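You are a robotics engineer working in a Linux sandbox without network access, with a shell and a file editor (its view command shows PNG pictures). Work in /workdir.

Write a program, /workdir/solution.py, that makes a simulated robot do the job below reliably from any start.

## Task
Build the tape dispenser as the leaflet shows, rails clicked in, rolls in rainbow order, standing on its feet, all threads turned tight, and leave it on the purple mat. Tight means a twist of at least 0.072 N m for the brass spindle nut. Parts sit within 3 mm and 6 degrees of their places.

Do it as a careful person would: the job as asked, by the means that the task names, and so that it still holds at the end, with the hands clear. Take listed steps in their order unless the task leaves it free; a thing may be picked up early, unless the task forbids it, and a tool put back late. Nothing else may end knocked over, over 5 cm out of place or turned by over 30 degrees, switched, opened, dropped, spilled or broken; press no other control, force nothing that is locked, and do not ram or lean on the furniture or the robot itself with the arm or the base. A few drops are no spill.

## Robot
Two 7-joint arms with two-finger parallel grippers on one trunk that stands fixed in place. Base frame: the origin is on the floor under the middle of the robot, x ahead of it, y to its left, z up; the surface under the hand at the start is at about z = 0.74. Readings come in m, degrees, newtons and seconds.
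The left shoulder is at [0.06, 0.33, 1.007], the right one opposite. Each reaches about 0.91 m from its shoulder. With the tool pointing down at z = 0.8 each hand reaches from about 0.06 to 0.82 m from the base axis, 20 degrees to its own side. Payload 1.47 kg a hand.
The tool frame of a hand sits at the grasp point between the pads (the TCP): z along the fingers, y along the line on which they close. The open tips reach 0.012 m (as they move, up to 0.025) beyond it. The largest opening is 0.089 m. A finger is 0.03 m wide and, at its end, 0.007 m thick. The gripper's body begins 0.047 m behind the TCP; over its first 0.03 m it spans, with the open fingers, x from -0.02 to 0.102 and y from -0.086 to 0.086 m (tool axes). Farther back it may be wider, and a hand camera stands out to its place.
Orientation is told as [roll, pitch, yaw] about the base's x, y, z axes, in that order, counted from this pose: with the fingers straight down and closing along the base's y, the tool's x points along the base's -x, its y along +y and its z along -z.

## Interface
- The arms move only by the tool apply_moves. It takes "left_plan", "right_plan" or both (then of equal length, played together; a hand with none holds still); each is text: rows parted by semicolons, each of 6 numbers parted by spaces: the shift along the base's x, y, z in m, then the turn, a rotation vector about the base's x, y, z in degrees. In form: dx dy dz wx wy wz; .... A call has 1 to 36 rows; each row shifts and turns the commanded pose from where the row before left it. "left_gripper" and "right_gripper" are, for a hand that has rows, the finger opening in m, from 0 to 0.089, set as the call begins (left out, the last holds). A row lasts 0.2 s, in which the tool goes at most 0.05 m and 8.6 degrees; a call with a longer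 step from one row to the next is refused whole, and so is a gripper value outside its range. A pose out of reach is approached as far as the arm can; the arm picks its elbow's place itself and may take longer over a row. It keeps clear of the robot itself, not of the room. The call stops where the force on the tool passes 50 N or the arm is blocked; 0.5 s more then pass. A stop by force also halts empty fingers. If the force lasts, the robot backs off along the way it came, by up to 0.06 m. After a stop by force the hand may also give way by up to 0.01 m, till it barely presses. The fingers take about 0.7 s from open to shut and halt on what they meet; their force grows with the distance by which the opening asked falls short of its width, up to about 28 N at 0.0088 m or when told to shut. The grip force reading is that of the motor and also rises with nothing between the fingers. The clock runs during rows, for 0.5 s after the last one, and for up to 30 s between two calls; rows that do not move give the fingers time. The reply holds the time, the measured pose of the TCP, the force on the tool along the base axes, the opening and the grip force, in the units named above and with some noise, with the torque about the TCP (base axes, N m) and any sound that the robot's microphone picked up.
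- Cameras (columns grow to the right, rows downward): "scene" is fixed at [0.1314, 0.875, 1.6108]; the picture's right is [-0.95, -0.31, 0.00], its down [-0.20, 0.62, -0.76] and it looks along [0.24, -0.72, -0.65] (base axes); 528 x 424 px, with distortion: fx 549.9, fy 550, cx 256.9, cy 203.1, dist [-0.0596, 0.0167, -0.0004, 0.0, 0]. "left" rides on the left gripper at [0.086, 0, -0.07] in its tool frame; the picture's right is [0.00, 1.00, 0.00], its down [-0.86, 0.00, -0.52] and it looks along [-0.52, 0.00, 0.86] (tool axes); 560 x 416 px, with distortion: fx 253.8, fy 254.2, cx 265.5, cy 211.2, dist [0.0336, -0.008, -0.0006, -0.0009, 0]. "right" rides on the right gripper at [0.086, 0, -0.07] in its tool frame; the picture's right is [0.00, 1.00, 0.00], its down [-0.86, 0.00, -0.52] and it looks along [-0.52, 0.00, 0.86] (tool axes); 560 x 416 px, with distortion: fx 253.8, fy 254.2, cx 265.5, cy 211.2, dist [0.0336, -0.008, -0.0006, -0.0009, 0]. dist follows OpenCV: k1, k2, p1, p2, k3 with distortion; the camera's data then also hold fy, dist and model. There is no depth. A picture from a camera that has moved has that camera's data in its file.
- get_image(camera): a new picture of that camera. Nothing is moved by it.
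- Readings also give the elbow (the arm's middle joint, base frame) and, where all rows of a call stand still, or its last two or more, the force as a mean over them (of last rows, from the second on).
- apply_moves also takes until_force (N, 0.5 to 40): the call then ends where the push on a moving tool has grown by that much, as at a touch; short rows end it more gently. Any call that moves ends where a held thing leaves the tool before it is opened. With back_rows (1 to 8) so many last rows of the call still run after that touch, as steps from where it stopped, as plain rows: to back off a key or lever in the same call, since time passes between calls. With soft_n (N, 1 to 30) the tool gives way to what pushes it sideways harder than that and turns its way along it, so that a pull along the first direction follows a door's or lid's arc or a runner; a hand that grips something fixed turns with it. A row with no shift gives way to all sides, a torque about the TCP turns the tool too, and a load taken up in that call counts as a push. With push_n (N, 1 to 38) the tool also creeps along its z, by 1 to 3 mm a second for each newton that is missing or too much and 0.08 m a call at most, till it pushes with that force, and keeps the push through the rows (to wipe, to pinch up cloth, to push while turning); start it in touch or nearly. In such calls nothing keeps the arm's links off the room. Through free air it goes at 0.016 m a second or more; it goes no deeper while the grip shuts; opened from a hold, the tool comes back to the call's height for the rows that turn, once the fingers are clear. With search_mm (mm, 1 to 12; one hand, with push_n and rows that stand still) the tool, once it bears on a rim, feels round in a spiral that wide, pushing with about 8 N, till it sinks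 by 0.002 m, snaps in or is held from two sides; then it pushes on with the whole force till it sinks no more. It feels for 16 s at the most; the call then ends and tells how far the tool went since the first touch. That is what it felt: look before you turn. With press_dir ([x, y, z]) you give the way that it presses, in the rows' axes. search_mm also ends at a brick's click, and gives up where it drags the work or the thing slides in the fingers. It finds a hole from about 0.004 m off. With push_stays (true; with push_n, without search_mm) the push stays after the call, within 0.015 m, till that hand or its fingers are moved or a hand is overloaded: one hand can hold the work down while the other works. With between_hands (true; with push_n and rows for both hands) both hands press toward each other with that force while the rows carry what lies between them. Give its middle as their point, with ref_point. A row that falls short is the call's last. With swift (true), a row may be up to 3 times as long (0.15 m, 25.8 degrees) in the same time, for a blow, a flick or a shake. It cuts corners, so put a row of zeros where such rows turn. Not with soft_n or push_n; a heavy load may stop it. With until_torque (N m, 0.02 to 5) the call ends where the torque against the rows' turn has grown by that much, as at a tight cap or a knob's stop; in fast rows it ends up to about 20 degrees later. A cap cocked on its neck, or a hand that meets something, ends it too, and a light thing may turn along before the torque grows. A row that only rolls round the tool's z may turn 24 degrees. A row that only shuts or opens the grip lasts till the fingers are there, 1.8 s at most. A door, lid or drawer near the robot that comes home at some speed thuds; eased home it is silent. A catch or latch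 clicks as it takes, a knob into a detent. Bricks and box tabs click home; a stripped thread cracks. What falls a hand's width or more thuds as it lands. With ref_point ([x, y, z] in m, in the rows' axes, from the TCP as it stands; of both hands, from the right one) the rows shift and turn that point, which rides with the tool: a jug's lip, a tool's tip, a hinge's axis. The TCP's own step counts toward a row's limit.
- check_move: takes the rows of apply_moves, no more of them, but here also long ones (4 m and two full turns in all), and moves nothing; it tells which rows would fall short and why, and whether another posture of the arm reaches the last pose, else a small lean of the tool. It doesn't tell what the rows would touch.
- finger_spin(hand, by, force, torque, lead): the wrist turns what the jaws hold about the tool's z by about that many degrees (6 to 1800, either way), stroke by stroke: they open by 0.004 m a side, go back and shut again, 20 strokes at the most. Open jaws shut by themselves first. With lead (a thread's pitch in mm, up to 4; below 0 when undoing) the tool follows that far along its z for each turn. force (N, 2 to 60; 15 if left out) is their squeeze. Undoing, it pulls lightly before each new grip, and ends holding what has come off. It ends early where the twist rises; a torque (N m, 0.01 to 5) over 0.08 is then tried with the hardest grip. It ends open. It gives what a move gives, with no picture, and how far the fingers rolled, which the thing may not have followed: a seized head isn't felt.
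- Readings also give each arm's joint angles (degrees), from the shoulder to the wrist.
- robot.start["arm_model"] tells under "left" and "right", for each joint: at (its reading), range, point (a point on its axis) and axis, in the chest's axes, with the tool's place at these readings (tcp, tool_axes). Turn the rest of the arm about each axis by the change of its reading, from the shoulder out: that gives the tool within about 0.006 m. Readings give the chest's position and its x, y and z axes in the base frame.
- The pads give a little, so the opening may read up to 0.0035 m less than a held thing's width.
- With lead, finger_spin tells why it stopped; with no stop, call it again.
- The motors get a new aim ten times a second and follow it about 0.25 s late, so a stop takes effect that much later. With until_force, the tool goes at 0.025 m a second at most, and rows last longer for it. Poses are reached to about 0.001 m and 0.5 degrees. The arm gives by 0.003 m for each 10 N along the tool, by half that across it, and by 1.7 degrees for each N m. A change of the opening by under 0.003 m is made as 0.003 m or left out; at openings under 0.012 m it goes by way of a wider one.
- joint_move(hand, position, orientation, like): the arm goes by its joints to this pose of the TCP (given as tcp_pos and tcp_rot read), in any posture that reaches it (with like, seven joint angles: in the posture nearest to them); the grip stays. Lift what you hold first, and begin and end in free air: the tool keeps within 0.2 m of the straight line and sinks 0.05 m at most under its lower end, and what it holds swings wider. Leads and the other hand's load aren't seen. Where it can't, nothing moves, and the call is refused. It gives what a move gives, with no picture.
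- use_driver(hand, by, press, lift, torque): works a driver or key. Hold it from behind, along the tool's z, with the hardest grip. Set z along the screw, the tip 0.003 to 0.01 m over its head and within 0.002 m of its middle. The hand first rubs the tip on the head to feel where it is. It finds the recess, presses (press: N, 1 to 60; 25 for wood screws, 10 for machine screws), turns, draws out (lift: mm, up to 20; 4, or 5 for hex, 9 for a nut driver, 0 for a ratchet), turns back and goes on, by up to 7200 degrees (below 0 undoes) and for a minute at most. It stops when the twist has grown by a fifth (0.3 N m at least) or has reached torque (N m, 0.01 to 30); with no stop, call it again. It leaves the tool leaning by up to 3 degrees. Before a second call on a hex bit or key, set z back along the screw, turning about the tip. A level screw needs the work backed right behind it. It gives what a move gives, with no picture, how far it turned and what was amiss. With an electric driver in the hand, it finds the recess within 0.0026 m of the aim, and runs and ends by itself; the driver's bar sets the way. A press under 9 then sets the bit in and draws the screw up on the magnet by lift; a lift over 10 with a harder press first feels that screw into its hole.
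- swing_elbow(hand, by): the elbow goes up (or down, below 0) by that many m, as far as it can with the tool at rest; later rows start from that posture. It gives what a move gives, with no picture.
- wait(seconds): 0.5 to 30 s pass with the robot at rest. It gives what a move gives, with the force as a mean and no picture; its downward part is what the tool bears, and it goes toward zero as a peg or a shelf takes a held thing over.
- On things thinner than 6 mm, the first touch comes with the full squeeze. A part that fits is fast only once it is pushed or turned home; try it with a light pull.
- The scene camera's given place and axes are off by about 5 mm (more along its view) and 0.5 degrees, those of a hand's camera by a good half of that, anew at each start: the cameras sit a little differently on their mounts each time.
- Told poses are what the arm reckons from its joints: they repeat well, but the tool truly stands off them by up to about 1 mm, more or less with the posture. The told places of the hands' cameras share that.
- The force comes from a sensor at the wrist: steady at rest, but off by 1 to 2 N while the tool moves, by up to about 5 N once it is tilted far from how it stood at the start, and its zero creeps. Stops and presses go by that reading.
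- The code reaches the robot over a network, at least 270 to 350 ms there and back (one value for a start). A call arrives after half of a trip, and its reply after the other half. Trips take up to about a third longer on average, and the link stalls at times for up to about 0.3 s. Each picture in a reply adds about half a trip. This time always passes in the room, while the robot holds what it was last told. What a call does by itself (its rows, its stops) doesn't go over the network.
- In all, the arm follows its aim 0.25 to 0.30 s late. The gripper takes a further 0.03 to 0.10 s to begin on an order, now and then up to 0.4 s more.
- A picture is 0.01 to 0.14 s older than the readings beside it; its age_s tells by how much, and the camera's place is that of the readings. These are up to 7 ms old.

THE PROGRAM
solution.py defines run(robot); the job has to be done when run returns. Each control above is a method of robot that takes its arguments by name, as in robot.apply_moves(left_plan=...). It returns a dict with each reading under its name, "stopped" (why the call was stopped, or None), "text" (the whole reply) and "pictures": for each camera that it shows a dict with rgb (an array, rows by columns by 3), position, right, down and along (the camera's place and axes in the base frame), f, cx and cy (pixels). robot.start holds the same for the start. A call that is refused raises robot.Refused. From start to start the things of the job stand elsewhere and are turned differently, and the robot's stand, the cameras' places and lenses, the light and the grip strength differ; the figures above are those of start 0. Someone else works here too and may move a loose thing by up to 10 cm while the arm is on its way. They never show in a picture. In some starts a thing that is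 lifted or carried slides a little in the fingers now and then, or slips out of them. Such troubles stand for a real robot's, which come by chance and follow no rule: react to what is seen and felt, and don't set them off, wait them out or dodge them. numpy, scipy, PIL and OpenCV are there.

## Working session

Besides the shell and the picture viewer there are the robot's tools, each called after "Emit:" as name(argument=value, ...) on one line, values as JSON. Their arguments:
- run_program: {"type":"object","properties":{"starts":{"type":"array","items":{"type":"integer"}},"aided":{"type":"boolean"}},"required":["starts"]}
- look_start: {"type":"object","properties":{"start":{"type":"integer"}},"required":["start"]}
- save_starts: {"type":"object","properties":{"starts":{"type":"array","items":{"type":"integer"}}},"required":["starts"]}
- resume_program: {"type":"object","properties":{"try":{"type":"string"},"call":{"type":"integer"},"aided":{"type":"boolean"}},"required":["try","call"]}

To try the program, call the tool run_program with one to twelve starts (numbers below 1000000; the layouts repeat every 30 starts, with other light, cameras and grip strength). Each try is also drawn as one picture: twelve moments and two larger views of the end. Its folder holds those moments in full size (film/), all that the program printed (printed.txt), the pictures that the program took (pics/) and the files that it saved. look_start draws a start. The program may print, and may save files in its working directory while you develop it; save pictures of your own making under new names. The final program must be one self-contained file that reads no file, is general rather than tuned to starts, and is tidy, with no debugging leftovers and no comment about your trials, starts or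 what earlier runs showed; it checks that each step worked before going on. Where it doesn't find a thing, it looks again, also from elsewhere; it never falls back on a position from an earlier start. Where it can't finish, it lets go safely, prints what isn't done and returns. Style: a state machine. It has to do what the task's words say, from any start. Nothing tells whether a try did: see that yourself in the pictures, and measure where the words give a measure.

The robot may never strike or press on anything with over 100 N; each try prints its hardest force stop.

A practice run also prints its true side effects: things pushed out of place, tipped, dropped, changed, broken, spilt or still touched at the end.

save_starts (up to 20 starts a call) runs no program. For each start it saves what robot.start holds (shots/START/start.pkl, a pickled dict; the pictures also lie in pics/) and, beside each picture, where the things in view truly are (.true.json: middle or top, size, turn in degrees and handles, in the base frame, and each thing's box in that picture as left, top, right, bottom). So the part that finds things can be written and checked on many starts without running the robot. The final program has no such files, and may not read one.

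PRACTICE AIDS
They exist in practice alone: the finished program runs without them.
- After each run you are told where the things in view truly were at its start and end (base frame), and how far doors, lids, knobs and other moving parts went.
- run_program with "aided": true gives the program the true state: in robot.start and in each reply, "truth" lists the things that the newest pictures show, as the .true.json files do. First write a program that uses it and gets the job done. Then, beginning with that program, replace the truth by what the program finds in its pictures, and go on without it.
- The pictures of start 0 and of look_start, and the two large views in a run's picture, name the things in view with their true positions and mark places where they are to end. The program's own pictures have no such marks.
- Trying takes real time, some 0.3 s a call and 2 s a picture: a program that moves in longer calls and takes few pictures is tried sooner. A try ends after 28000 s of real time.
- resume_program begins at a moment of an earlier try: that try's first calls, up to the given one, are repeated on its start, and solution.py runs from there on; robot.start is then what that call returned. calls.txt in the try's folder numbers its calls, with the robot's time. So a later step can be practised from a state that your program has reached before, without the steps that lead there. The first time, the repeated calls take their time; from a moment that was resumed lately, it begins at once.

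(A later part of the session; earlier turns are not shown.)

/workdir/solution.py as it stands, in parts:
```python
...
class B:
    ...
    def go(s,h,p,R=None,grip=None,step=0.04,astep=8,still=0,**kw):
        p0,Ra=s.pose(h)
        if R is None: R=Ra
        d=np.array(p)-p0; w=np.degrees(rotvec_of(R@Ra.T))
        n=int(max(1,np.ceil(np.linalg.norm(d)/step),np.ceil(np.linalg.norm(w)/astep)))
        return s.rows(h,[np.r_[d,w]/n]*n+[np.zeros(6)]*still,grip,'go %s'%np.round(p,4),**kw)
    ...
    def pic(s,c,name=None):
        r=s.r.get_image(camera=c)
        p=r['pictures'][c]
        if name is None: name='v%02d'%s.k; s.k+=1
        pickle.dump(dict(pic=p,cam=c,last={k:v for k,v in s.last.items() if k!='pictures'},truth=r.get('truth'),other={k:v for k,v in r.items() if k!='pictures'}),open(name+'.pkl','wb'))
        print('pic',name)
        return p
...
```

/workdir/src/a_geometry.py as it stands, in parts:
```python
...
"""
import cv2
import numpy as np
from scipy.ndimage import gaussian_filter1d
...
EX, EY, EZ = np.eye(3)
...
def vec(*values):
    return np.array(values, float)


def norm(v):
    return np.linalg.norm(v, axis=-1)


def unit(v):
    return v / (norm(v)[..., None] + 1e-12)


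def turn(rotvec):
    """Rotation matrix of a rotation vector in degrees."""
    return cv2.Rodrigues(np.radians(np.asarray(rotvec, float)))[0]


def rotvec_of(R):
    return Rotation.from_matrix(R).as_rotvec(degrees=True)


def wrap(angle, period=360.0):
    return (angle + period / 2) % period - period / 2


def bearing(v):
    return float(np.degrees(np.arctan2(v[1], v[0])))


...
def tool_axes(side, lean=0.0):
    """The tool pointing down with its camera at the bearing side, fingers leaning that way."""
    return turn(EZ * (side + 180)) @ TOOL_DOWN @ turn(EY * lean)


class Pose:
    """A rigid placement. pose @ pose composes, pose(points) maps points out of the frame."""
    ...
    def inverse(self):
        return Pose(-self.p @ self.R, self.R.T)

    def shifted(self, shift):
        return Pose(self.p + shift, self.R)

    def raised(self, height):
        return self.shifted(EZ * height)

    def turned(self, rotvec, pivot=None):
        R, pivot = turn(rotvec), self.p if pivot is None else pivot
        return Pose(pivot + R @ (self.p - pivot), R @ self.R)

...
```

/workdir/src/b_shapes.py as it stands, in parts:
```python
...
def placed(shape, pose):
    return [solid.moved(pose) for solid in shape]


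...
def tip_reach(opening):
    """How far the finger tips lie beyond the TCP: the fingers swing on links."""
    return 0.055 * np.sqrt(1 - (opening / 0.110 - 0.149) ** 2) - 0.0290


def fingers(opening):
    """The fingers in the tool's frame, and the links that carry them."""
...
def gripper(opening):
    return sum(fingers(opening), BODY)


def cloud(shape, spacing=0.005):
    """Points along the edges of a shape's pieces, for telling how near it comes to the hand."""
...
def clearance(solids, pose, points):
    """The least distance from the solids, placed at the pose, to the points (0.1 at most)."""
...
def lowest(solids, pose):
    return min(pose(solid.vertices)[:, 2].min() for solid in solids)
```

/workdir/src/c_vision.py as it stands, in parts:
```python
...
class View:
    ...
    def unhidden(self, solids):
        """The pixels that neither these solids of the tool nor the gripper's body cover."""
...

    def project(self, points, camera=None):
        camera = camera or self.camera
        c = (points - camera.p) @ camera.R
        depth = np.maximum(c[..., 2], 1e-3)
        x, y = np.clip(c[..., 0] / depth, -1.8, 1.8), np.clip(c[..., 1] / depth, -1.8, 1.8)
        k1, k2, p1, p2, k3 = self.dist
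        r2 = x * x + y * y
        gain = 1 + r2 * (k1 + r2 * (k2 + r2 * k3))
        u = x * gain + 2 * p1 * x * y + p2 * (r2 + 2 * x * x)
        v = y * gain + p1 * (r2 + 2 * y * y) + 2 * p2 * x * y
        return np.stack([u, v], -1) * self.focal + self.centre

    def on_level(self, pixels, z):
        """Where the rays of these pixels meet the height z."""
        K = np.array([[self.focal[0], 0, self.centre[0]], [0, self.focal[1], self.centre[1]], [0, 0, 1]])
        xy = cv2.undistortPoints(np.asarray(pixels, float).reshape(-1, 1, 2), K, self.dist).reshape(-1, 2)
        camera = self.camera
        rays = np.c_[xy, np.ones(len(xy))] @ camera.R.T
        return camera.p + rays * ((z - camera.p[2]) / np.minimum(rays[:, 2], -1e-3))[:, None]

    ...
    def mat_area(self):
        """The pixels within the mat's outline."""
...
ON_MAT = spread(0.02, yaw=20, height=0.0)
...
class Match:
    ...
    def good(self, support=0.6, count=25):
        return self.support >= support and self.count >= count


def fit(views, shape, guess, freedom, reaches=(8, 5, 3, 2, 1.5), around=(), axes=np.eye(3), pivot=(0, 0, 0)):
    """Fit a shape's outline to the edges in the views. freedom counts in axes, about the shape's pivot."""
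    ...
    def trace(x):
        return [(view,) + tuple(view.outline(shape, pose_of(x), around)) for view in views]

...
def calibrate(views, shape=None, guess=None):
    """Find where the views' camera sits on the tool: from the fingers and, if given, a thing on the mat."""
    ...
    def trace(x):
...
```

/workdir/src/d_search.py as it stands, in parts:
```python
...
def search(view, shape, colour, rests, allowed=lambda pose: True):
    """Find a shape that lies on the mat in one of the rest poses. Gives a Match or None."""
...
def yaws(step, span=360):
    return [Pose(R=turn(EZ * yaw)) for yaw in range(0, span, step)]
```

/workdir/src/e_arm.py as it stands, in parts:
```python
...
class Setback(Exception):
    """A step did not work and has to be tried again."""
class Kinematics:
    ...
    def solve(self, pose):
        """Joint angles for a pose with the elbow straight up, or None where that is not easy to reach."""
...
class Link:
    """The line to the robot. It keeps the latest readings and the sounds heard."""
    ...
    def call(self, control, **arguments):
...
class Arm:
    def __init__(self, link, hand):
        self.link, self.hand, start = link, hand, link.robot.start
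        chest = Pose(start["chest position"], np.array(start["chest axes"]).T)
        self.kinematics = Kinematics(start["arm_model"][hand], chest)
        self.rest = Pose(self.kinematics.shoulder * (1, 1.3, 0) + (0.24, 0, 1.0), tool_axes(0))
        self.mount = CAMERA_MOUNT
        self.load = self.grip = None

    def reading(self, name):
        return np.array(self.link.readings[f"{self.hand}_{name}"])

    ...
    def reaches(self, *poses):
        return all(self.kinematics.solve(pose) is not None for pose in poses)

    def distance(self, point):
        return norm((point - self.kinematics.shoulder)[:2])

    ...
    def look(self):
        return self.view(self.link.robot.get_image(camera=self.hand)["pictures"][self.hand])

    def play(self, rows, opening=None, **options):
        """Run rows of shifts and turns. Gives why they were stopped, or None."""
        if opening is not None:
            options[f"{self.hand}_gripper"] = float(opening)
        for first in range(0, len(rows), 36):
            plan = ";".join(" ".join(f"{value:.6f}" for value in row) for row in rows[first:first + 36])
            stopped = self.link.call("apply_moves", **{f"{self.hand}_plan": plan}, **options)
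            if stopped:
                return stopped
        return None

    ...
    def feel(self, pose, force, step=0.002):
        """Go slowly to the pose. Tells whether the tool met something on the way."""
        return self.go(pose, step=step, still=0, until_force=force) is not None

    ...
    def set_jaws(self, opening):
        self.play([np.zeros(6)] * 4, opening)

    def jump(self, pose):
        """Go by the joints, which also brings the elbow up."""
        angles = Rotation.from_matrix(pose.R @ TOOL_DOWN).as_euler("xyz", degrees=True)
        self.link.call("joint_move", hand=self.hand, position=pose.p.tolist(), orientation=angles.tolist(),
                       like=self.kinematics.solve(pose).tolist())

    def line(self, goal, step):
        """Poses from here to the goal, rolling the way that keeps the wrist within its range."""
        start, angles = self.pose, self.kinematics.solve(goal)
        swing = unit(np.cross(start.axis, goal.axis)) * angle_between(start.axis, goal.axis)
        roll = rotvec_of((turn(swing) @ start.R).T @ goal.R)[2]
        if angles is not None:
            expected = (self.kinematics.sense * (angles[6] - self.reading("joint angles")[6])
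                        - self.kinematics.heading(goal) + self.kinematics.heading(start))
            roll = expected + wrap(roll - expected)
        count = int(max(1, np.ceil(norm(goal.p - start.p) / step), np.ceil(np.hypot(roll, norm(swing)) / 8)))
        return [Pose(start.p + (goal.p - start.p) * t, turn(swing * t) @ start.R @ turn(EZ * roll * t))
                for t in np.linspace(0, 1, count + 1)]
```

```bash
cd /workdir && cat > src/f_table.py <<'E'
# ---------------------------------------------------------------------------- the table


class Part:
    """A thing on the mat. Its pose is None until it has been seen; seat is its place in the frame."""

    def __init__(self, name, shape, colour, rests=(Pose(),)):
        self.name, self.shape, self.colour, self.rests = name, shape, colour, rests
        self.points = cloud(shape)
        self.pose = self.seat = None


class Table:
    """What is known of the mat and of the things on it."""

    def __init__(self):
        self.frame = Part("frame", FRAME, "wood", yaws(20))
        self.plate = Part("end plate", END_PLATE, "wood", yaws(20))
        self.block = Part("rail block", BLOCK, "wood", yaws(20, 180))
        self.nut = Part("nut", NUT, "brass")
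        self.rolls = [Part(f"{colour} roll", ROLLS[colour], colour) for colour in RAINBOW]
        self.spare = Part("black roll", ROLLS["dark"], "dark")
        self.rails = [Part(f"{name} rail", RAIL, None) for name in ("first", "second")]
        self.sought = [self.frame, self.block] + self.rolls + [self.plate, self.nut, self.spare]
        self.parts = self.sought + self.rails
        self.mat = np.zeros((0, 2), np.float32)

    @property
    def fitted(self):
        return [part for part in self.parts if part.seat is not None]

    def set_frame(self, pose):
        self.frame.pose = pose
        for part in self.fitted:
            part.pose = pose @ part.seat

    def obstacles(self, *but):
        return np.vstack([part.pose(part.points) for part in self.parts if part.pose is not None and part not in but]
                         + [np.zeros((0, 3))])

    def note_mat(self, view):
        pixels = cv2.findNonZero(view.mat_area())
        if pixels is not None:
            corners = view.on_level(cv2.convexHull(pixels), MAT_TOP)[:, :2].astype(np.float32)
            self.mat = cv2.convexHull(np.vstack([self.mat, corners]))[:, 0]

    def inside_mat(self, point):
        """How far a point lies within the mat's edge."""
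        return cv2.pointPolygonTest(self.mat, (float(point[0]), float(point[1])), True)

    def spot(self, view, part):
        """Look for a loose part in a view, and note where it is."""
        others = [other.pose.p for other in self.sought if other is not part and other.pose is not None
                  and other.colour in ("wood", "yellow") and part.colour in ("wood", "orange", "brass")]
        match = search(view, part.shape, part.colour, part.rests,
                       lambda pose: all(norm((pose.p - p)[:2]) > 0.025 for p in others))
        if match:
            part.pose = match.pose
        return match is not None

    def spot_frame(self, views):
        """Measure the frame anew, with what has been put on it."""
        around = sum((placed(part.shape, part.pose) for part in self.fitted), [])
        match = fit(views, FRAME, self.frame.pose, ON_MAT, around=around)
        if match.good(0.7, 40):
            self.set_frame(match.pose)
        return match.good(0.7, 40)
E
cat > src/g_task.py <<'E'
# ----------------------------------------------------------------------------- the work

TRAVEL_GAP = 0.015


def hold(point, side, lean=0.0, depth=0.0):
    """The tool's pose that has this point so deep beyond its TCP."""
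    R = tool_axes(side, lean)
    return Pose(point - depth * R[:, 2], R)


class Builder:
    def __init__(self, robot):
        self.link, self.table = Link(robot), Table()
        self.left, self.right = self.arms = [Arm(self.link, hand) for hand in ("left", "right")]

    # Moving about

    def travel(self, arm, goal, opening=None):
        """Go to the goal over whatever lies on the way, and no higher than that takes."""
        self.make_way(arm)
        solids = gripper(max(arm.width, opening or 0))
        if arm.load:
            solids = solids + placed(arm.load.shape, arm.grip)
        step, obstacles = 0.025 if arm.load else 0.04, self.table.obstacles(arm.load)
        line, heights = arm.line(goal, step), []
        for pose in line:
            lift = max(0.0, MAT_TOP + TRAVEL_GAP - lowest(solids, pose))
            while clearance(solids, pose.raised(lift), obstacles) < TRAVEL_GAP:
                lift += 0.005
            heights.append(pose.p[2] + lift)
        apart = np.abs(np.arange(len(line))[:, None] - np.arange(len(line)))
        heights = (np.array(heights) - step * np.maximum(apart - 1, 0)).max(1)
        path = [pose.raised(height - pose.p[2]) for pose, height in zip(line, heights)]
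        stopped = arm.go(*path, goal, step=1.2 * step * 1.0, opening=opening, still=2)
        if stopped or norm(arm.pose.p - goal.p) > 0.004:
            raise Setback(f"the {arm.hand} hand did not get through: {stopped}")

    def make_way(self, arm):
        other = self.left if arm is self.right else self.right
        if norm(other.pose.p - other.rest.p) > 0.02:
            rest, other.rest = arm.rest, other.rest
            arm.rest = arm.pose
            self.travel(other, other.rest)
            arm.rest = rest

    def nearest_arm(self, point):
        return min(self.arms, key=lambda arm: arm.distance(point))

    # Looking

    def survey(self):
        table = self.table
        for arm in self.arms:
            view = arm.view(self.link.robot.start["pictures"][arm.hand])
            arm.mount = calibrate([view])[0].pose
        for arm in self.arms:
            arm.jump(arm.rest.raised(0.04))
            arm.go(arm.rest)
        for x, y in ((0.48, 0.12), (0.48, -0.30), (0.40, 0.35), (0.40, -0.50), (0.58, -0.05), (0.33, 0.0)):
            arm = self.nearest_arm(vec(x, y, 0))
            self.travel(arm, Pose((x, y, 1.02), tool_axes(0, 10)))
            view = arm.look()
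            table.note_mat(view)
            for part in table.sought:
                if part.pose is None:
                    table.spot(view, part)
            if all(part.pose is not None for part in table.sought):
                break
        self.place_rails()

    def place_rails(self):
        for rail, sign in zip(self.table.rails, (1, -1)):
            if rail.seat is None:
                rail.pose = self.table.block.pose @ Pose((0, sign * RAIL_PITCH / 2, RAIL_SEAT))

    def tune_camera(self, arm):
        frame, views = self.table.frame, []
        heading = arm.kinematics.heading(frame.pose)
        for side in (heading - 90, heading + 90):
            self.travel(arm, hold(frame.pose((0, 0, 0.18)), side), FULL_OPEN)
            views.append(arm.look())
            self.table.spot_frame(views[-1:])
        match, pose = calibrate(views, FRAME, frame.pose)
        print("tune", arm.hand, match.support, pose.p, pose.yaw)
        arm.mount = match.pose

    # Taking hold

    def best_grasp(self, arm, part, grasps, opening):
        """The grasp that is in reach, keeps most clear of the neighbours and needs the least turning."""
        solids, obstacles, rated = gripper(opening), self.table.obstacles(part), []
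        for pose, cost in grasps:
            gap = min(clearance(solids, pose, obstacles), 0.012)
            if gap > 0.001:
                rated.append((cost - 8000 * gap, pose))
        for _, pose in sorted(rated, key=lambda entry: entry[0]):
            if arm.reaches(pose, pose.raised(0.08)):
                return pose
        raise Setback(f"there is no way to take hold of the {part.name}")

    def take(self, arm, part, grasps, width, opening, hover=0.03, spot=None):
        spot = spot or (lambda view: self.table.spot(view, part))
        for _ in range(3):
            grasp = self.best_grasp(arm, part, grasps(), opening)
            grip = grasp.inverse() @ part.pose
            self.travel(arm, grasp.raised(hover), opening)
            before = part.pose
            if not spot(arm.look()):
                raise Setback(f"the {part.name} is not where it was")
            print("seen", part.name, (part.pose.p - before.p) * 1000, wrap(part.pose.yaw - before.yaw))
            if norm(part.pose.p - before.p) < 0.008:
                break
        grasp = min((pose for pose, _ in grasps()), key=lambda pose: norm(rotvec_of(pose.R @ arm.pose.R.T)))
        arm.aim(grasp.raised(hover - 0.005), np.zeros(3))
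        if arm.feel(grasp, 8, step=0.005):
            raise Setback(f"the fingers met something at the {part.name}")
        arm.set_jaws(0.0)
        print("width", arm.width)
        if abs(arm.width - width) > 0.004:
            raise Setback(f"the {part.name} is not in the fingers")
        arm.load, arm.grip = part, arm.pose.inverse() @ part.pose
        arm.grip = arm.grip.shifted(-EY * arm.grip.p[1]) if part is not self.table.plate else arm.grip
        arm.go(arm.pose.raised(0.012), step=0.006, still=0)

    def let_go(self, arm, opening):
        arm.set_jaws(opening)
        arm.load.pose = arm.pose @ arm.grip
        arm.load = None

    def gauge(self, arm, view, pivot, freedom):
        """Measure how the load sits in the fingers."""
        match = fit([view], arm.load.shape, view.tool @ arm.grip, freedom, axes=view.tool.R, pivot=pivot)
        grip = view.tool.inverse() @ match.pose
        print("gauge", arm.load.name, (grip(pivot) - arm.grip(pivot)) * 1000, rotvec_of(grip.R @ arm.grip.R.T),
              match.support, match.count)
        arm.grip = grip

    def gauge_frame(self, arm, view):
        before = self.table.frame.pose
        ok = self.table.spot_frame([view.without(placed(arm.load.shape, arm.grip)) if arm.load else view])
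        print("frame", ok, (self.table.frame.pose.p - before.p) * 1000, self.table.frame.pose.yaw - before.yaw)
        if not ok:
            raise Setback("the frame is not where it was")

    # The steps

    def work_place(self):
        table, frame, rated = self.table, self.table.frame, []
        obstacles = table.obstacles(frame)[:, :2]
        for x in np.arange(0.2, 0.7, 0.01):
            for y in np.arange(-0.3, 0.3, 0.01):
                point = vec(x, y, MAT_TOP)
                room = min(norm(obstacles - point[:2]).min(), table.inside_mat(point) + 0.01, 0.11)
                strain = max(0, self.left.distance(point) - 0.58) + max(0, self.right.distance(point) - 0.58)
                rated.append((norm(point - frame.pose.p) - 20 * room + 10 * strain, x, y))
        place = Pose((*min(rated)[1:], MAT_TOP))
        return place.turned(EZ * (self.left.kinematics.heading(place) + 90))

    def move_frame(self):
        table, frame = self.table, self.table.frame
        place, arm = self.work_place(), self.right
        print("work place", frame.pose.p, place.p, place.yaw)
        change = wrap(place.yaw - frame.pose.yaw)

        def grasps():
            return [(hold(frame.pose((0, 0, 0.115)), frame.pose.yaw + side), abs(wrap(side + change / 2)))
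                    for side in range(-180, 180, 30)]

        self.take(arm, frame, grasps, 0.023, 0.05, hover=0.065)
        self.travel(arm, place.raised(0.016) @ arm.grip.inverse())
        arm.feel(place.raised(-0.002) @ arm.grip.inverse(), 4, step=0.0015)
        print("down at", (arm.pose @ arm.grip).p)
        self.let_go(arm, 0.05)
        table.set_frame(Pose((*frame.pose.p[:2], MAT_TOP), turn(EZ * frame.pose.yaw)))
        self.tune_camera(self.right)

    def fit_rail(self, index):
        table, arm, frame = self.table, self.right, self.table.frame
        rail, hole = table.rails[index], RAIL_HOLES[index]

        def grasps():
            return [(hold(rail.pose((0, 0, 0.111)), table.block.pose.yaw + side), abs(wrap(table.block.pose.yaw + side)))
                    for side in (0, 180)]

        def spot(view):
            found = table.spot(view, table.block)
            self.place_rails()
            return found

        self.take(arm, rail, grasps, 0.012, 0.03, hover=0.05, spot=spot)
        arm.go(arm.pose.raised(0.04), step=0.02, still=0)
        side = frame.pose.yaw + bearing(hole)
        side += np.clip(wrap(arm.kinematics.heading(frame.pose) - side), -20, 20)

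        def over(height):
            tool = Pose(R=tool_axes(side))
            return tool.shifted(frame.pose(hole).copy() + EZ * height - tool(arm.grip.p))

        self.travel(arm, over(0.02))
        view = arm.look()
        self.gauge(arm, view, (0, 0, 0.111), vec(0.001, 0.0003, 0.0005, 0.3, 1.0, 0))
        self.gauge_frame(arm, view)
        arm.aim(over(0.015), arm.grip.p)
        touched = arm.feel(over(RAIL_SEAT), 4, step=0.0015)
        height = (arm.pose(arm.grip.p))[2] - MAT_TOP
        print("touch", touched, height)
        if height > 0.009:
            raise Setback("the rail missed its hole")
        self.link.sounds = ""
        arm.feel(over(RAIL_SEAT - 0.006), 22, step=0.0015)
        print("pressed", self.link.sounds, arm.pose(arm.grip.p)[2] - MAT_TOP, arm.reading("wrist_force"))
        arm.go(over(RAIL_SEAT), step=0.003)
        self.let_go(arm, 0.024)
        rail.seat = Pose(hole + EZ * RAIL_SEAT)
        table.set_frame(frame.pose)

    def fit_roll(self, index):
        table, frame, roll = self.table, self.table.frame, self.table.rolls[index]
        arm = self.left if self.left.distance(roll.pose.p) < 0.66 else self.right
        side = frame.pose.yaw

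        def grasps():
            return [(hold(roll.pose((0, 0, 0.0025)), s, depth=tip_reach(0.04)), abs(wrap(s - side)))
                    for s in range(-180, 180, 15)]

        self.take(arm, roll, grasps, 0.04, 0.054)

        def over(height):
            tool = Pose(R=tool_axes(side))
            return tool.shifted(frame.pose((0, 0, height)) - tool(arm.grip.p))

        self.travel(arm, over(SPINDLE_TOP + 0.017))
        view = arm.look()
        self.gauge(arm, view, (0, 0, 0.009), vec(0.002, 0.0003, 0.002, 0.3, 3, 0))
        self.gauge_frame(arm, view)
        arm.aim(over(SPINDLE_TOP - 0.012), arm.grip.p)
        seat = PLATE_THICK + index * ROLL_HEIGHT
        low = over(seat + 0.001)
        low = low.raised(max(0, MAT_TOP + SPINDLE_TOP - 0.043 - low.p[2]))
        touched = arm.feel(low, 5, step=0.004)
        print("roll down", touched, arm.pose(arm.grip.p)[2] - MAT_TOP, seat)
        self.let_go(arm, 0.048)
        roll.seat = Pose((0, 0, seat))
        table.set_frame(frame.pose)
        arm.go(over(SPINDLE_TOP + 0.017), opening=0.048, still=2)
        arm.look()

    def fit_plate(self):
        table, arm, frame, plate = self.table, self.right, self.table.frame, self.table.plate

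        def grasps():
            middle = plate.pose((0, (FOOT_EDGE + HEAD_EDGE) / 2, 0.002))
            return [(hold(middle, plate.pose.yaw + side, depth=tip_reach(0.054)), side) for side in (0, 180)]

        self.take(arm, plate, grasps, 0.054, 0.07)

        def over(height, back=0.0):
            return frame.pose.raised(height) @ arm.grip.inverse() @ Pose((-back, 0, 0))

        self.travel(arm, over(SPINDLE_TOP + 0.017, 0.07))
        view = arm.look()
        self.gauge(arm, view, (0, 0, 0.008), vec(0.002, 0.001, 0.002, 0.5, 3, 1))
        self.gauge_frame(arm, view)
        arm.go(over(SPINDLE_TOP + 0.012))
        arm.aim(over(SPINDLE_TOP - 0.006), arm.grip.p)
        arm.look()
        self.link.sounds = ""
        touched = arm.feel(over(SPINDLE_SHOULDER - 0.003), 5, step=0.0015)
        print("plate down", touched, arm.pose(arm.grip.p)[2] - MAT_TOP, self.link.sounds)
        touched = arm.feel(over(SPINDLE_SHOULDER - 0.004), 12, step=0.001)
        print("plate down", touched, arm.pose(arm.grip.p)[2] - MAT_TOP, self.link.sounds)
        self.let_go(arm, 0.07)
        plate.seat = Pose((0, 0, SPINDLE_SHOULDER))
        table.set_frame(frame.pose)
        arm.go(arm.pose.raised(0.04), still=2)
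        arm.look()

    def fit_nut(self):
        table, arm, frame, nut = self.table, self.right, self.table.frame, self.table.nut
        side = arm.kinematics.heading(frame.pose)

        def grasps():
            return [(hold(nut.pose((0, 0, 0.003)), s, depth=tip_reach(0.0216)), abs(wrap(s - side)))
                    for s in range(-180, 180, 15)]

        self.take(arm, nut, grasps, 0.0216, 0.04)

        def over(height):
            tool = Pose(R=tool_axes(side))
            return tool.shifted(frame.pose((0, 0, height)) - tool(arm.grip.p))

        self.travel(arm, over(SPINDLE_TOP + 0.017))
        view = arm.look()
        self.gauge(arm, view, (0, 0, 0.009), vec(0.001, 0.0003, 0.001, 0.3, 3, 0))
        self.gauge_frame(arm, view)
        arm.aim(over(SPINDLE_TOP + 0.003), arm.grip.p, 0.0003)
        touched = arm.feel(over(SPINDLE_TOP - 0.012), 3, step=0.001)
        print("nut down", touched, arm.pose(arm.grip.p)[2] - MAT_TOP, self.link.sounds)
        arm.look()


def run(robot):
    builder = Builder(robot)
    builder.survey()
    builder.move_frame()
    builder.fit_rail(0)
    builder.fit_rail(1)
    builder.tune_camera(builder.left)
    for index in range(7):
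        builder.fit_roll(index)
    builder.fit_plate()
    builder.fit_nut()
E
python - <<'E'
s=open('/workdir/src/c_vision.py').read()
s=s.replace('''    def project(self, points''','''    def without(self, solids):
        """The same view with the pixels left out that these solids of the tool cover."""
        view = copy.copy(self)
        view.free = self.free & self.unhidden(solids)
        return view

    def project(self, points''')
open('/workdir/src/c_vision.py','w').write(s)
s=open('/workdir/src/a_geometry.py').read()
s=s.replace("import cv2\n","import copy\n\nimport cv2\n")
open('/workdir/src/a_geometry.py','w').write(s)
E
cat > dev/trace.py <<'E'


# ---- dev trace
import pickle as _pk, traceback as _tb, time as _time
np.set_printoptions(precision=4, suppress=True, linewidth=200)
_log=open('trace.txt','w'); _N=[0]; _print=print
def print(*a):
    _print(*a); _print('#',*a,file=_log,flush=True)
_call=Link.call
def _c(self,control,**kw):
    _N[0]+=1
    r=_call(self,control,**kw); L=self.readings
    h=kw.get('hand') or ('left' if 'left_plan' in kw else 'right')
    opts={k:v for k,v in kw.items() if not k.endswith('_plan') and k not in('position','orientation','like','hand')}
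    n=kw.get(h+'_plan','').count(';')+1
    extra=[l[:400] for l in L['text'].split('\n') if not l.startswith(('left_','right_','chest','time',"left joints","right joints","stopped in row"))]
    _print(_N[0],'t%.0f'%L['time'],control[:5],h[0],n,opts,L[h+'_tcp_pos'],L[h+'_tcp_rot'],'F',L[h+'_wrist_force'],'T',L[h+'_torque'],'w',L[h+'_width'],L[h+'_grip_force'],'q',np.round(L[h+'_joint angles']).astype(int).tolist(),(r or '')[:130],extra or '',file=_log,flush=True)
    return r
Link.call=_c
_look=Arm.look
def _l(self):
    _N[0]+=1
    r=self.link.robot.get_image(camera=self.hand); pic=r['pictures'][self.hand]
    v=self.view(pic)
    _pk.dump(dict(pic={k:x for k,x in pic.items() if k!='rgb'},hand=self.hand,tool=(v.tool.p,v.tool.R),width=v.opening,mount=(v.mount.p,v.mount.R),truth=r.get('truth'),
        load=self.load and self.load.name,grip=self.load and (self.grip.p,self.grip.R),parts={p.name:(p.pose.p,p.pose.R) for p in _B[0].table.parts if p.pose is not None},fitted=[p.name for p in _B[0].table.fitted]),open('v%03d.pkl'%_N[0],'wb'))
    _print(_N[0],'LOOK',self.hand,self.load and self.load.name,file=_log,flush=True)
    return v
Arm.look=_l
_B=[]; _init=Builder.__init__
def _i(self,robot):
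    _B.append(self); _init(self,robot)
Builder.__init__=_i
E
cat > build.sh <<'E'
#!/bin/bash
# build.sh [dev [extra files]] : concatenates src into solution.py
cd /workdir
python - "$@" <<'P'
import glob,sys
s="\n\n\n".join(open(f).read().strip("\n") for f in sorted(glob.glob("src/[a-z]_*.py")))+"\n"
if sys.argv[1:]:
    s+=open("dev/trace.py").read()
    for f in sys.argv[2:]: s+="\n"+open(f).read()
open("solution.py","w").write(s)
compile(s,"solution.py","exec")
P
E
chmod +x build.sh; ./build.sh dev; wc -l solution.py
```

```text
1142 solution.py
```

Emit:
run_program(starts=[0], aided=true)

```text
start 0: the program crashed; ended at 89 s after 40 calls; force stops 0; side effects: none; picture: runs/008_start0/film.png
truly, at the start (base frame, m): purple mat top [0.386, -0.177, 0.752], turned -88.0 degrees; dispenser frame middle [0.432, -0.179, 0.822], turned -88.0 degrees; red washi roll middle [0.386, -0.042, 0.759], turned 92.0 degrees; orange washi roll middle [0.465, 0.101, 0.759], turned 92.0 degrees; yellow washi roll middle [0.38, 0.098, 0.759], turned 92.0 degrees; green washi roll middle [0.471, -0.039, 0.759], turned 92.0 degrees; teal washi roll middle [0.468, 0.031, 0.759], turned 92.0 degrees; blue washi roll middle [0.377, 0.167, 0.759], turned 92.0 degrees; purple washi roll middle [0.462, 0.171, 0.759], turned 92.0 degrees; end plate middle [0.389, -0.36, 0.758], turned -88.0 degrees; tape rail middle [0.511, -0.395, 0.819], turned 92.0 degrees; tape rail middle [0.513, -0.45, 0.819], turned 92.0 degrees; brass spindle nut middle [0.404, -0.477, 0.759], turned 92.0 degrees; black washi roll middle [0.383, 0.028, 0.759], turned 92.0 degrees; purple project board middle [0.386, -0.177, 0.764], turned -88.0 degrees; dispenser leaflet middle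 [0.761, -0.065, 0.873], turned -102.0 degrees
truly, at the end (base frame, m): purple mat top [0.387, -0.177, 0.752], turned -88.0 degrees; dispenser frame middle [0.352, -0.173, 0.822], turned -55.0 degrees; red washi roll middle [0.386, -0.042, 0.759], turned 92.0 degrees; orange washi roll middle [0.465, 0.101, 0.759], turned 92.0 degrees; yellow washi roll middle [0.38, 0.098, 0.759], turned 92.0 degrees; green washi roll middle [0.471, -0.039, 0.759], turned 92.0 degrees; teal washi roll middle [0.468, 0.031, 0.759], turned 92.0 degrees; blue washi roll middle [0.377, 0.167, 0.759], turned 92.0 degrees; purple washi roll middle [0.462, 0.171, 0.759], turned 92.0 degrees; end plate middle [0.389, -0.36, 0.758], turned -88.0 degrees; tape rail middle [0.386, -0.164, 0.82], turned 120.0 degrees; tape rail middle [0.513, -0.45, 0.819], turned 92.0 degrees; brass spindle nut middle [0.404, -0.477, 0.759], turned 92.0 degrees; purple project board middle [0.387, -0.177, 0.764], turned -88.0 degrees; letter b peg middle [0.528, -0.763, 0.764], turned -180.0 degrees; letter v peg middle [0.57, -0.784, 0.764], turned 0.0 degrees
work place [ 0.4332 -0.1745  0.752 ] [ 0.35  -0.17   0.752] 30.115283348104494
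seen frame [-1.074  -0.5004  0.    ] -0.3193523507913767
width 0.0228
down at [ 0.3503 -0.1701  0.7648]
tune right 0.9180327868852459 [ 0.3493 -0.1702  0.7522] 34.713133479616104
seen first rail [-1.0182 -0.8134  0.    ] 0.10695577625219244
width 0.012
gauge first rail [-0.4139 -0.1756 -0.0972] [-0.105  -0.2677 -0.    ] 0.8777777777777778 90
frame True [ 0.1328 -0.5879  0.    ] 0.19415956285159552
touch True 0.005298382579440375
pressed  0.004796630096876475 [-0.7  0.6 12. ]
Traceback (most recent call last):
  File "solution.py", line 1104, in run
    builder.fit_rail(1)
    ~~~~~~~~~~~~~~~~^^^
  File "solution.py", line 987, in fit_rail
    self.take(arm, rail, grasps, 0.012, 0.03, hover=0.05, spot=spot)
    ~~~~~~~~~^^^^^^^^^^^^^^^^^^^^^^^^^^^^^^^^^^^^^^^^^^^^^^^^^^^^^^^
  File "solution.py", line 903, in take
    self.travel(arm, grasp.raised(hover), opening)
    ~~~~~~~~~~~^^^^^^^^^^^^^^^^^^^^^^^^^^^^^^^^^^^
  File "solution.py", line 833, in travel
    raise Setback(f"the {arm.hand} hand did not get through: {stopped}")
<run_path>.Setback: the right hand did not get through: None
```

```bash
cd /workdir && cut -c1-330 runs/008_start0/trace.txt; ls runs/008_start0 runs/008_start0/pics | tr '\n' ' '
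```

```text
1 t4 joint l 1 {} [0.2997, 0.4291, 1.0401] [0.2, 0.1, -179.9] F [-0.2, 0.0, 0.2] T [0.01, -0.02, 0.0] w 0.0888 0.1 q [-24, -44, 1, 142, 1, 83, -23]  
2 t5 apply l 3 {} [0.3001, 0.4292, 1.0001] [-0.3, -0.1, 180.0] F [-0.1, 0.3, 0.3] T [-0.04, -0.02, 0.0] w 0.0888 0.0 q [-24, -44, 1, 148, 0, 76, -23]  
3 t9 joint r 1 {} [0.3004, -0.4293, 1.0396] [0.1, 0.0, -179.9] F [-0.2, -0.1, -0.1] T [0.01, -0.02, 0.01] w 0.0888 0.1 q [-23, -44, 0, 142, 0, 82, -23]  
4 t10 apply r 3 {} [0.3001, -0.4282, 1.0002] [0.1, 0.0, -179.9] F [-0.2, -0.2, -0.1] T [0.03, -0.02, 0.0] w 0.0888 0.0 q [-23, -44, 0, 148, 0, 76, -22]  
5 t14 apply l 13 {} [0.48, 0.119, 1.0201] [0.1, 9.8, 180.0] F [-0.2, 0.0, 0.1] T [0.01, -0.03, 0.0] w 0.0888 0.0 q [-15, -11, 40, 120, 3, 60, 24]  
6 LOOK left None
7 t18 apply l 13 {} [0.2999, 0.4295, 1.0] [0.0, 0.2, 179.8] F [-0.4, 0.4, 0.2] T [-0.05, -0.06, 0.0] w 0.0888 0.0 q [-23, -45, 0, 148, 0, 76, -23]  
8 t21 apply r 10 {} [0.4799, -0.2998, 1.0197] [-0.5, 9.9, 179.7] F [0.0, 0.4, 0.1] T [-0.05, 0.01, 0.0] w 0.0888 0.0 q [-16, -20, 18, 130, 7, 59, -1]  
9 LOOK right None
# work place [ 0.4332 -0.1745  0.752 ] [ 0.35  -0.17   0.752] 30.115283348104494
10 t25 apply r 8 {'right_gripper': 0.05} [0.4331, -0.175, 0.9323] [0.2, 0.2, -177.3] F [0.0, 0.0, 0.3] T [0.0, 0.0, 0.0] w 0.0499 0.1 q [-9, -12, 30, 134, 7, 56, 14]  
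11 LOOK right None
# seen frame [-1.074  -0.5004  0.    ] -0.3193523507913767
12 t28 apply r 3 {} [0.4321, -0.1753, 0.9273] [0.2, 0.2, -177.3] F [-0.4, 0.3, 0.1] T [-0.05, -0.05, 0.0] w 0.0499 0.0 q [-9, -12, 30, 134, 7, 56, 14]  
13 t31 apply r 13 {'until_force': 8} [0.4322, -0.1748, 0.8674] [0.0, -0.2, -178.1] F [-0.1, 0.0, 0.3] T [0.0, -0.02, 0.0] w 0.0499 0.0 q [-9, -5, 31, 139, 4, 45, 18]  
14 t33 apply r 4 {'right_gripper': 0.0} [0.4322, -0.1748, 0.8674] [0.0, -0.2, -178.1] F [0.0, -0.1, 0.1] T [0.01, 0.0, 0.0] w 0.0228 28.1 q [-9, -5, 31, 139, 4, 45, 18]  
# width 0.0228
15 t34 apply r 2 {} [0.4324, -0.1746, 0.8801] [0.0, -0.2, -178.1] F [-0.7, 0.6, 1.0] T [0.0, -0.03, 0.01] w 0.0228 27.8 q [-9, -6, 31, 138, 4, 47, 17]  
16 t37 apply r 8 {} [0.35, -0.1707, 0.8828] [0.1, -0.2, -150.2] F [0.0, 0.0, -0.7] T [0.01, 0.0, 0.01] w 0.0228 28.0 q [-1, -23, 30, 152, 15, 50, -12]  
17 t39 apply r 12 {'until_force': 4} [0.3503, -0.1699, 0.8802] [0.1, -0.2, -150.3] F [0.1, 0.1, -0.2] T [-0.03, -0.01, 0.0] w 0.0228 27.4 q [-1, -23, 30, 152, 15, 49, -12] stopped in row 4 (right hand): the force on the tool changed by as much as was asked; the commanded pose now lies on the row's lin 
# down at [ 0.3503 -0.1701  0.7648]
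18 t41 apply r 4 {'right_gripper': 0.05} [0.3503, -0.1699, 0.8802] [0.1, -0.2, -150.3] F [0.1, 0.4, -0.2] T [-0.06, 0.01, 0.0] w 0.0497 0.1 q [-1, -23, 30, 152, 15, 49, -12]  
19 t45 apply r 16 {'right_gripper': 0.089} [0.3499, -0.1698, 0.9316] [-0.3, 0.1, 119.0] F [0.2, 0.0, -0.3] T [-0.01, 0.03, 0.0] w 0.0888 0.0 q [-18, -34, 42, 146, 25, 63, 68]  
20 LOOK right None
21 t52 apply r 27 {'right_gripper': 0.089} [0.3496, -0.1699, 0.9321] [0.2, -0.1, -61.3] F [-0.1, -0.2, 0.1] T [0.02, -0.01, 0.0] w 0.0888 0.0 q [18, -26, 10, 147, 5, 58, -94]  
22 LOOK right None
# tune right 0.9180327868852459 [ 0.3493 -0.1702  0.7522] 34.713133479616104
23 t58 apply r 19 {'right_gripper': 0.03} [0.5123, -0.3933, 0.9171] [-0.1, -0.4, -177.5] F [-0.3, 0.1, 0.2] T [-0.03, -0.05, 0.0] w 0.0295 0.2 q [-10, 1, 2, 124, 0, 55, -10]  
24 LOOK right None
# seen first rail [-1.0182 -0.8134  0.    ] 0.10695577625219244
25 t60 apply r 3 {} [0.5098, -0.3941, 0.9119] [-0.2, 0.1, -177.5] F [0.0, 0.1, 0.0] T [-0.03, 0.0, 0.01] w 0.0295 0.2 q [-10, 1, 2, 126, 0, 54, -11]  
26 t61 apply r 3 {} [0.5113, -0.3947, 0.9115] [-0.2, 0.1, -177.5] F [0.1, 0.0, -0.1] T [-0.01, 0.02, 0.0] w 0.0295 0.0 q [-10, 1, 2, 125, 0, 54, -11]  
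27 t63 apply r 3 {} [0.511, -0.3936, 0.9117] [-0.2, 0.1, -177.5] F [-0.3, 0.0, -0.1] T [-0.01, -0.05, 0.01] w 0.0295 0.0 q [-10, 1, 2, 125, 0, 54, -11]  
28 t64 apply r 3 {} [0.5102, -0.3951, 0.9117] [-0.2, 0.1, -177.5] F [0.0, -0.2, 0.0] T [0.02, 0.0, 0.0] w 0.0295 0.0 q [-10, 1, 2, 126, 0, 54, -11]  
29 t67 apply r 9 {'until_force': 8} [0.5109, -0.3937, 0.8663] [0.2, 0.1, -178.0] F [0.0, 0.4, 0.3] T [-0.07, 0.0, 0.0] w 0.0295 0.0 q [-10, 5, 2, 129, 0, 46, -10]  
30 t69 apply r 4 {'right_gripper': 0.0} [0.511, -0.3938, 0.8666] [0.2, 0.2, -178.0] F [-0.1, 0.0, 0.3] T [-0.01, -0.04, 0.01] w 0.012 27.7 q [-10, 5, 2, 129, 0, 46, -10]  
# width 0.012
31 t70 apply r 2 {} [0.511, -0.3938, 0.8785] [0.2, 0.1, -178.0] F [-0.7, 0.2, -0.8] T [-0.05, -0.09, 0.0] w 0.012 27.5 q [-10, 4, 2, 128, 0, 48, -10]  
32 t71 apply r 2 {} [0.5111, -0.3933, 0.9186] [0.2, 0.1, -178.0] F [0.1, 0.0, -0.2] T [-0.01, 0.02, -0.02] w 0.012 27.7 q [-10, 0, 2, 125, 0, 55, -10]  
33 t75 apply r 15 {} [0.3859, -0.1641, 0.8821] [-0.1, 0.0, -151.0] F [-0.1, 0.0, -0.2] T [-0.01, -0.02, 0.0] w 0.012 28.1 q [6, -14, 21, 146, 7, 48, -7]  
34 LOOK right first rail
# gauge first rail [-0.4139 -0.1756 -0.0972] [-0.105  -0.2677 -0.    ] 0.8777777777777778 90
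# frame True [ 0.1328 -0.5879  0.    ] 0.19415956285159552
35 t77 apply r 3 {} [0.3859, -0.1628, 0.8776] [-0.1, 0.1, -151.0] F [-0.2, 0.0, -0.3] T [-0.01, -0.03, 0.0] w 0.012 27.8 q [6, -13, 21, 146, 7, 47, -7]  
36 t80 apply r 8 {'until_force': 4} [0.3859, -0.1627, 0.8678] [-0.1, 0.1, -151.0] F [-0.3, -0.1, 0.0] T [0.0, -0.04, 0.0] w 0.012 27.8 q [6, -12, 21, 147, 6, 45, -7] stopped in row 8 (right hand): the force on the tool changed by as much as was asked; the commanded pose now lies on the row's lin 
# touch True 0.005298382579440375
37 t82 apply r 5 {'until_force': 22} [0.3881, -0.1613, 0.8673] [0.4, 0.3, -150.8] F [-0.7, 0.6, 12.0] T [-0.01, 0.05, 0.0] w 0.012 28.1 q [6, -12, 22, 146, 6, 44, -6]  
# pressed  0.004796630096876475 [-0.7  0.6 12. ]
38 t83 apply r 2 {} [0.3876, -0.1631, 0.8674] [-0.2, 0.6, -150.7] F [0.4, 1.0, 13.3] T [0.06, -0.08, -0.01] w 0.012 27.3 q [6, -12, 21, 147, 6, 44, -8]  
39 t86 apply r 4 {'right_gripper': 0.024} [0.3873, -0.1633, 0.8678] [-0.2, 0.6, -150.7] F [-0.2, 0.2, -0.1] T [-0.03, -0.03, 0.0] w 0.0235 0.0 q [6, -12, 21, 147, 7, 44, -7]  
40 t89 apply r 14 {'right_gripper': 0.03} [0.5095, -0.4518, 0.9087] [0.3, -1.0, -177.8] F [-0.2, 0.2, 0.1] T [-0.05, -0.03, -0.01] w 0.0295 0.1 q [-14, 4, -1, 122, -1, 55, -17]  
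runs/008_start0: calls.txt film film.png pics printed.txt solution.py trace.txt v006.pkl v009.pkl v011.pkl v020.pkl v022.pkl v024.pkl v034.pkl  runs/008_start0/pics: 000_left.json 000_left.png 000_right.json 000_right.png 000_scene.json 000_scene.png 008_left.json 008_left.png 012_right.json 012_right.png 014_right.json 014_right.png 027_right.json 027_right.png 030_right.json 030_right.png 033_right.json 033_right.png 046_right.json 046_right.png 
```

View /workdir/runs/008_start0/film.png

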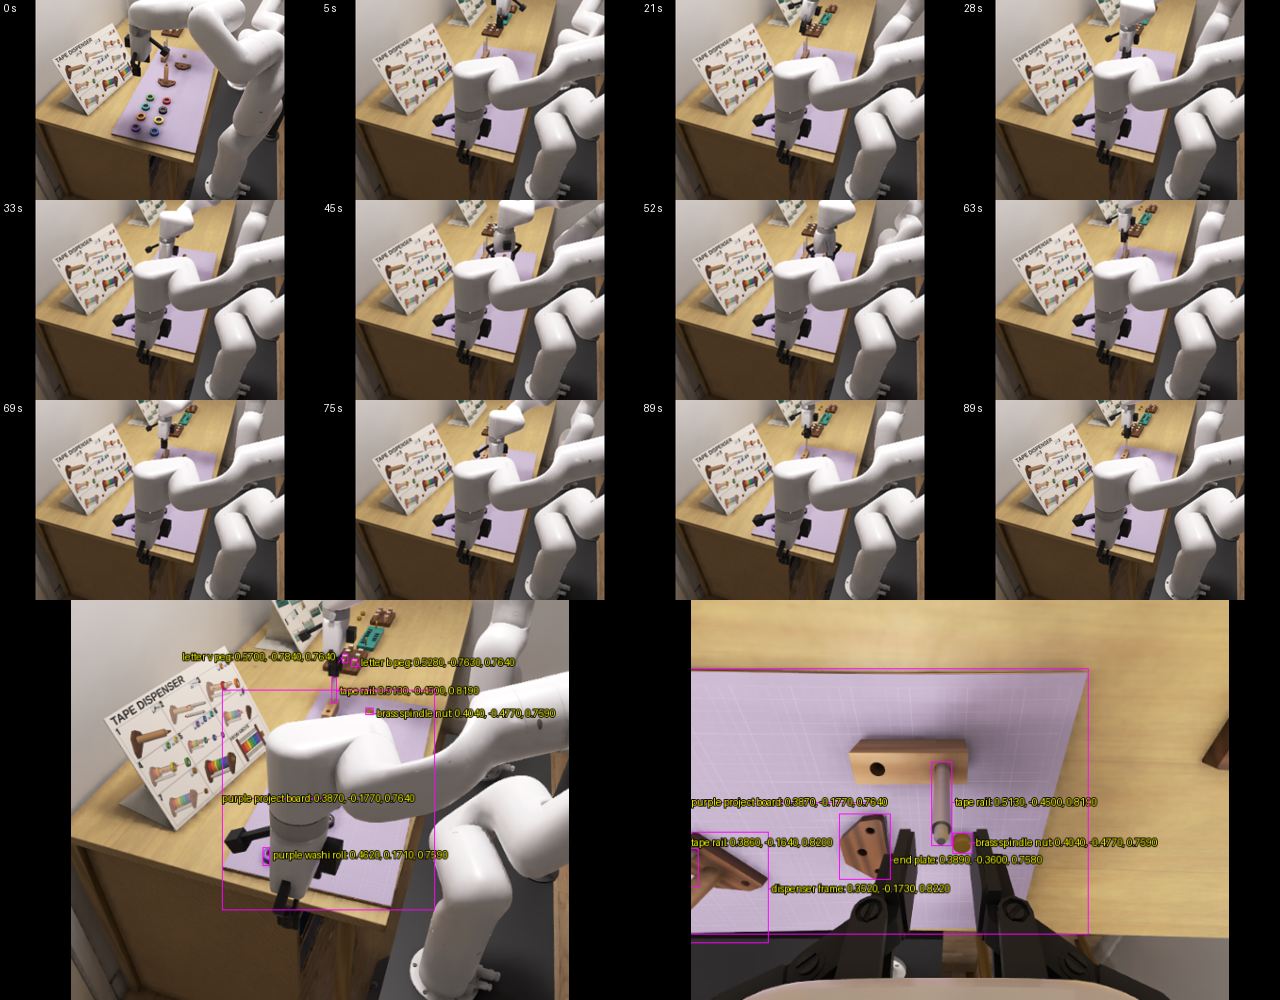

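```bash
cd /workdir && grep -m1 -o "stopped in row.*" runs/007_start0/printed.txt | cut -c1-500; python - <<'E'
import pickle,glob
for f in sorted(glob.glob('/workdir/runs/007_start0/v*.pkl')):
    d=pickle.load(open(f,'rb'))
    if d['last']['stopped']: print(d['last']['stopped'])
E
grep -n "commanded" -r runs/00*/printed.txt | cut -c1-600 | head -5
python - <<'E'
s=open('/workdir/src/e_arm.py').read()
s=s.replace("        self.load = self.grip = None\n","        self.load = self.grip = None\n        self.target = self.pose\n")
i=s.index("    def play(self"); j=s.index("    def jump(self")
s=s[:i]+'''    def play(self, poses, opening=None, **options):
        """Command one row for each pose. Gives why the rows were stopped, or None."""
        if opening is not None:
            options[f"{self.hand}_gripper"] = float(opening)
        for first in range(0, len(poses), 36):
            chain = [self.target] + poses[first:first + 36]
            rows = [np.r_[b.p - a.p, rotvec_of(b.R @ a.R.T)] for a, b in zip(chain, chain[1:])]
            plan = ";".join(" ".join(f"{value:.6f}" for value in row) for row in rows)
            stopped = self.link.call("apply_moves", **{f"{self.hand}_plan": plan}, **options)
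            self.target = chain[-1]
            if stopped:
                way, off = unit(chain[-1].p - chain[0].p), self.pose.p - chain[-1].p
                on_line = norm(off - way * (way @ off)) < 0.003 and norm(rotvec_of(self.pose.R @ chain[-1].R.T)) < 1.5
                self.target = chain[-1].shifted(way * (way @ off)) if on_line else self.pose
                return stopped
        return None

    def go(self, *goals, step=0.03, opening=None, still=1, **options):
        """Go straight through the goals, by at most step in a row."""
        poses = [self.target]
        for goal in goals:
            last = poses[-1]
            shift, rotation = goal.p - last.p, rotvec_of(goal.R @ last.R.T)
            count = int(max(1, np.ceil(norm(shift) / step - 1e-6), np.ceil(norm(rotation) / 8.3)))
            poses += [last.turned(rotation * t).shifted(shift * t) for t in np.arange(1, count + 1) / count]
        return self.play(poses[1:] + poses[-1:] * still, opening, **options)

    def feel(self, goal, force, step=0.002):
        """Go slowly to the goal. Tells whether the tool met something on the way."""
        return self.go(goal, step=step, still=0, until_force=force) is not None

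    def aim(self, goal, point):
        """Bring a point that rides with the tool closely to where the goal puts it."""
        self.go(goal, step=0.015)
        for _ in range(2):
            miss = (goal(point) - self.pose(point)) * (1, 1, 0)
            if norm(miss) > 0.0008:
                self.target = self.target.shifted(-0.6 * miss)
                self.go(goal)

    def set_jaws(self, opening):
        self.play([self.target] * 4, opening)

'''+s[j:]
s=s.replace("""like=self.kinematics.solve(pose).tolist())
""","""like=self.kinematics.solve(pose).tolist())
        self.target = pose
""")
s=s.replace("start, angles = self.pose, self.kinematics.solve(goal)","start, angles = self.target, self.kinematics.solve(goal)")
open('/workdir/src/e_arm.py','w').write(s)
s=open('/workdir/src/g_task.py').read()
s=s.replace('''        arm.feel(over(RAIL_SEAT - 0.006), 22, step=0.0015)
        print("pressed", self.link.sounds, arm.pose(arm.grip.p)[2] - MAT_TOP, arm.reading("wrist_force"))
''','''        for depth in np.arange(0.004, 0.0161, 0.0015):
            arm.go(over(RAIL_SEAT - depth), step=0.002)
            height = arm.pose(arm.grip.p)[2] - MAT_TOP
            print("pressed", depth, self.link.sounds, height, arm.reading("wrist_force"))
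            if self.link.sounds or height < 0.001:
                break
''')
s=s.replace("arm.go(over(RAIL_SEAT), step=0.003)","arm.go(over(height), step=0.003)")
s=s.replace("arm.pose.raised(","arm.target.raised(")
s=s.replace('''        arm.feel(place.raised(-0.002)''','''        self.gauge(arm, arm.look(), (0, 0, 0.1), vec(0.002, 0.0003, 0.005, 0.3, 3, 5))
        arm.feel(place.raised(-0.002)''')
s=s.replace("arm.aim(grasp.raised(hover - 0.005), np.zeros(3))","arm.go(grasp.raised(hover - 0.005), still=0)")
s=s.replace(", arm.grip.p, 0.0003)",", arm.grip.p)")
open('/workdir/src/g_task.py','w').write(s)
s=open('/workdir/dev/trace.py').read()
s=s.replace("(r or '')[:130]","(r or '')[:(600 if _N[0]<25 else 90)]")
s=s.replace("    _print(_N[0],'LOOK',self.hand,self.load and self.load.name,file=_log,flush=True)","""    tr=''
    if self.load and r.get('truth'):
        T=r['truth']; T=T['things'] if isinstance(T,dict) else T
        c=self.pose(self.grip(self.load.points.min(0)/2+self.load.points.max(0)/2))
        t=min((t for t in T if 'centre' in t),key=lambda t:norm(t['centre']-c))
        tr='%s true-believed %s yaw %s tilt %s z %s'%(t['name'],np.round((t['centre']-c)*1000,1),t['yaw'],t['tilt'],t['foot_top_z'])
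    _print(_N[0],'LOOK',self.hand,self.load and self.load.name,tr,file=_log,flush=True)""")
open('/workdir/dev/trace.py','w').write(s)
E
./build.sh dev
```

```text
stopped in row 5 (right hand): the force on the tool changed by as much as  t 27.3 
runs/006_start0/printed.txt:16:rows right [0.4643, -0.1903, 0.8687] [-0.2, -0.1, 155.1] F [0.1, 0.1, 0.7] T [-0.04, 0.01, -0.01] w 0.012 28.1 stopped in row 7 (right hand): the force on the tool changed by as much as was asked; the commanded pose now lies on the row's line, as far along as the tool got t 23.9 ["stopped in row 7 (right hand): the force on the tool changed by as much as was asked; the commanded pose now lies on the row's line, as far along as the tool got"]
runs/006_start0/printed.txt:19:rows right [0.4655, -0.1901, 0.8685] [-0.2, -0.1, 155.1] F [-0.1, 0.4, 0.8] T [-0.06, -0.04, 0.0] w 0.012 27.9 stopped in row 4 (right hand): the force on the tool changed by as much as was asked; the commanded pose now lies on the row's line, as far along as the tool got t 27.6 ["stopped in row 4 (right hand): the force on the tool changed by as much as was asked; the commanded pose now lies on the row's line, as far along as the tool got"]
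runs/006_start0/printed.txt:21:rows right [0.4646, -0.1906, 0.8686] [-0.2, -0.1, 155.1] F [-0.2, 0.0, 1.0] T [-0.02, -0.01, 0.0] w 0.012 27.9 stopped in row 4 (right hand): the force on the tool changed by as much as was asked; the commanded pose now lies on the row's line, as far along as the tool got t 30.7 ["stopped in row 4 (right hand): the force on the tool changed by as much as was asked; the commanded pose now lies on the row's line, as far along as the tool got"]
runs/006_start0/printed.txt:23:rows right [0.4655, -0.1903, 0.8687] [-0.1, -0.1, 155.1] F [-0.3, -0.3, 1.0] T [-0.01, 0.01, 0.01] w 0.012 27.5 stopped in row 4 (right hand): the force on the tool changed by as much as was asked; the commanded pose now lies on the row's line, as far along as the tool got t 33.9 ["stopped in row 4 (right hand): the force on the tool changed by as much as was asked; the commanded pose now lies on the row's line, as far along as the tool got"]
runs/006_start0/printed.txt:43:rows right [0.3991, -0.1926, 0.8747] [-0.1, 0.0, 60.3] F [-0.9, -0.1, 0.6] T [-0.02, -0.01, -0.01] w 0.0115 28.0 stopped in row 5 (right hand): the force on the tool changed by as much as was asked; the commanded pose now lies on the row's line, as far along as the tool got t 62.6 ["stopped in row 5 (right hand): the force on the tool changed by as much as was asked; the commanded pose now lies on the row's line, as far along as the tool got"]
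```

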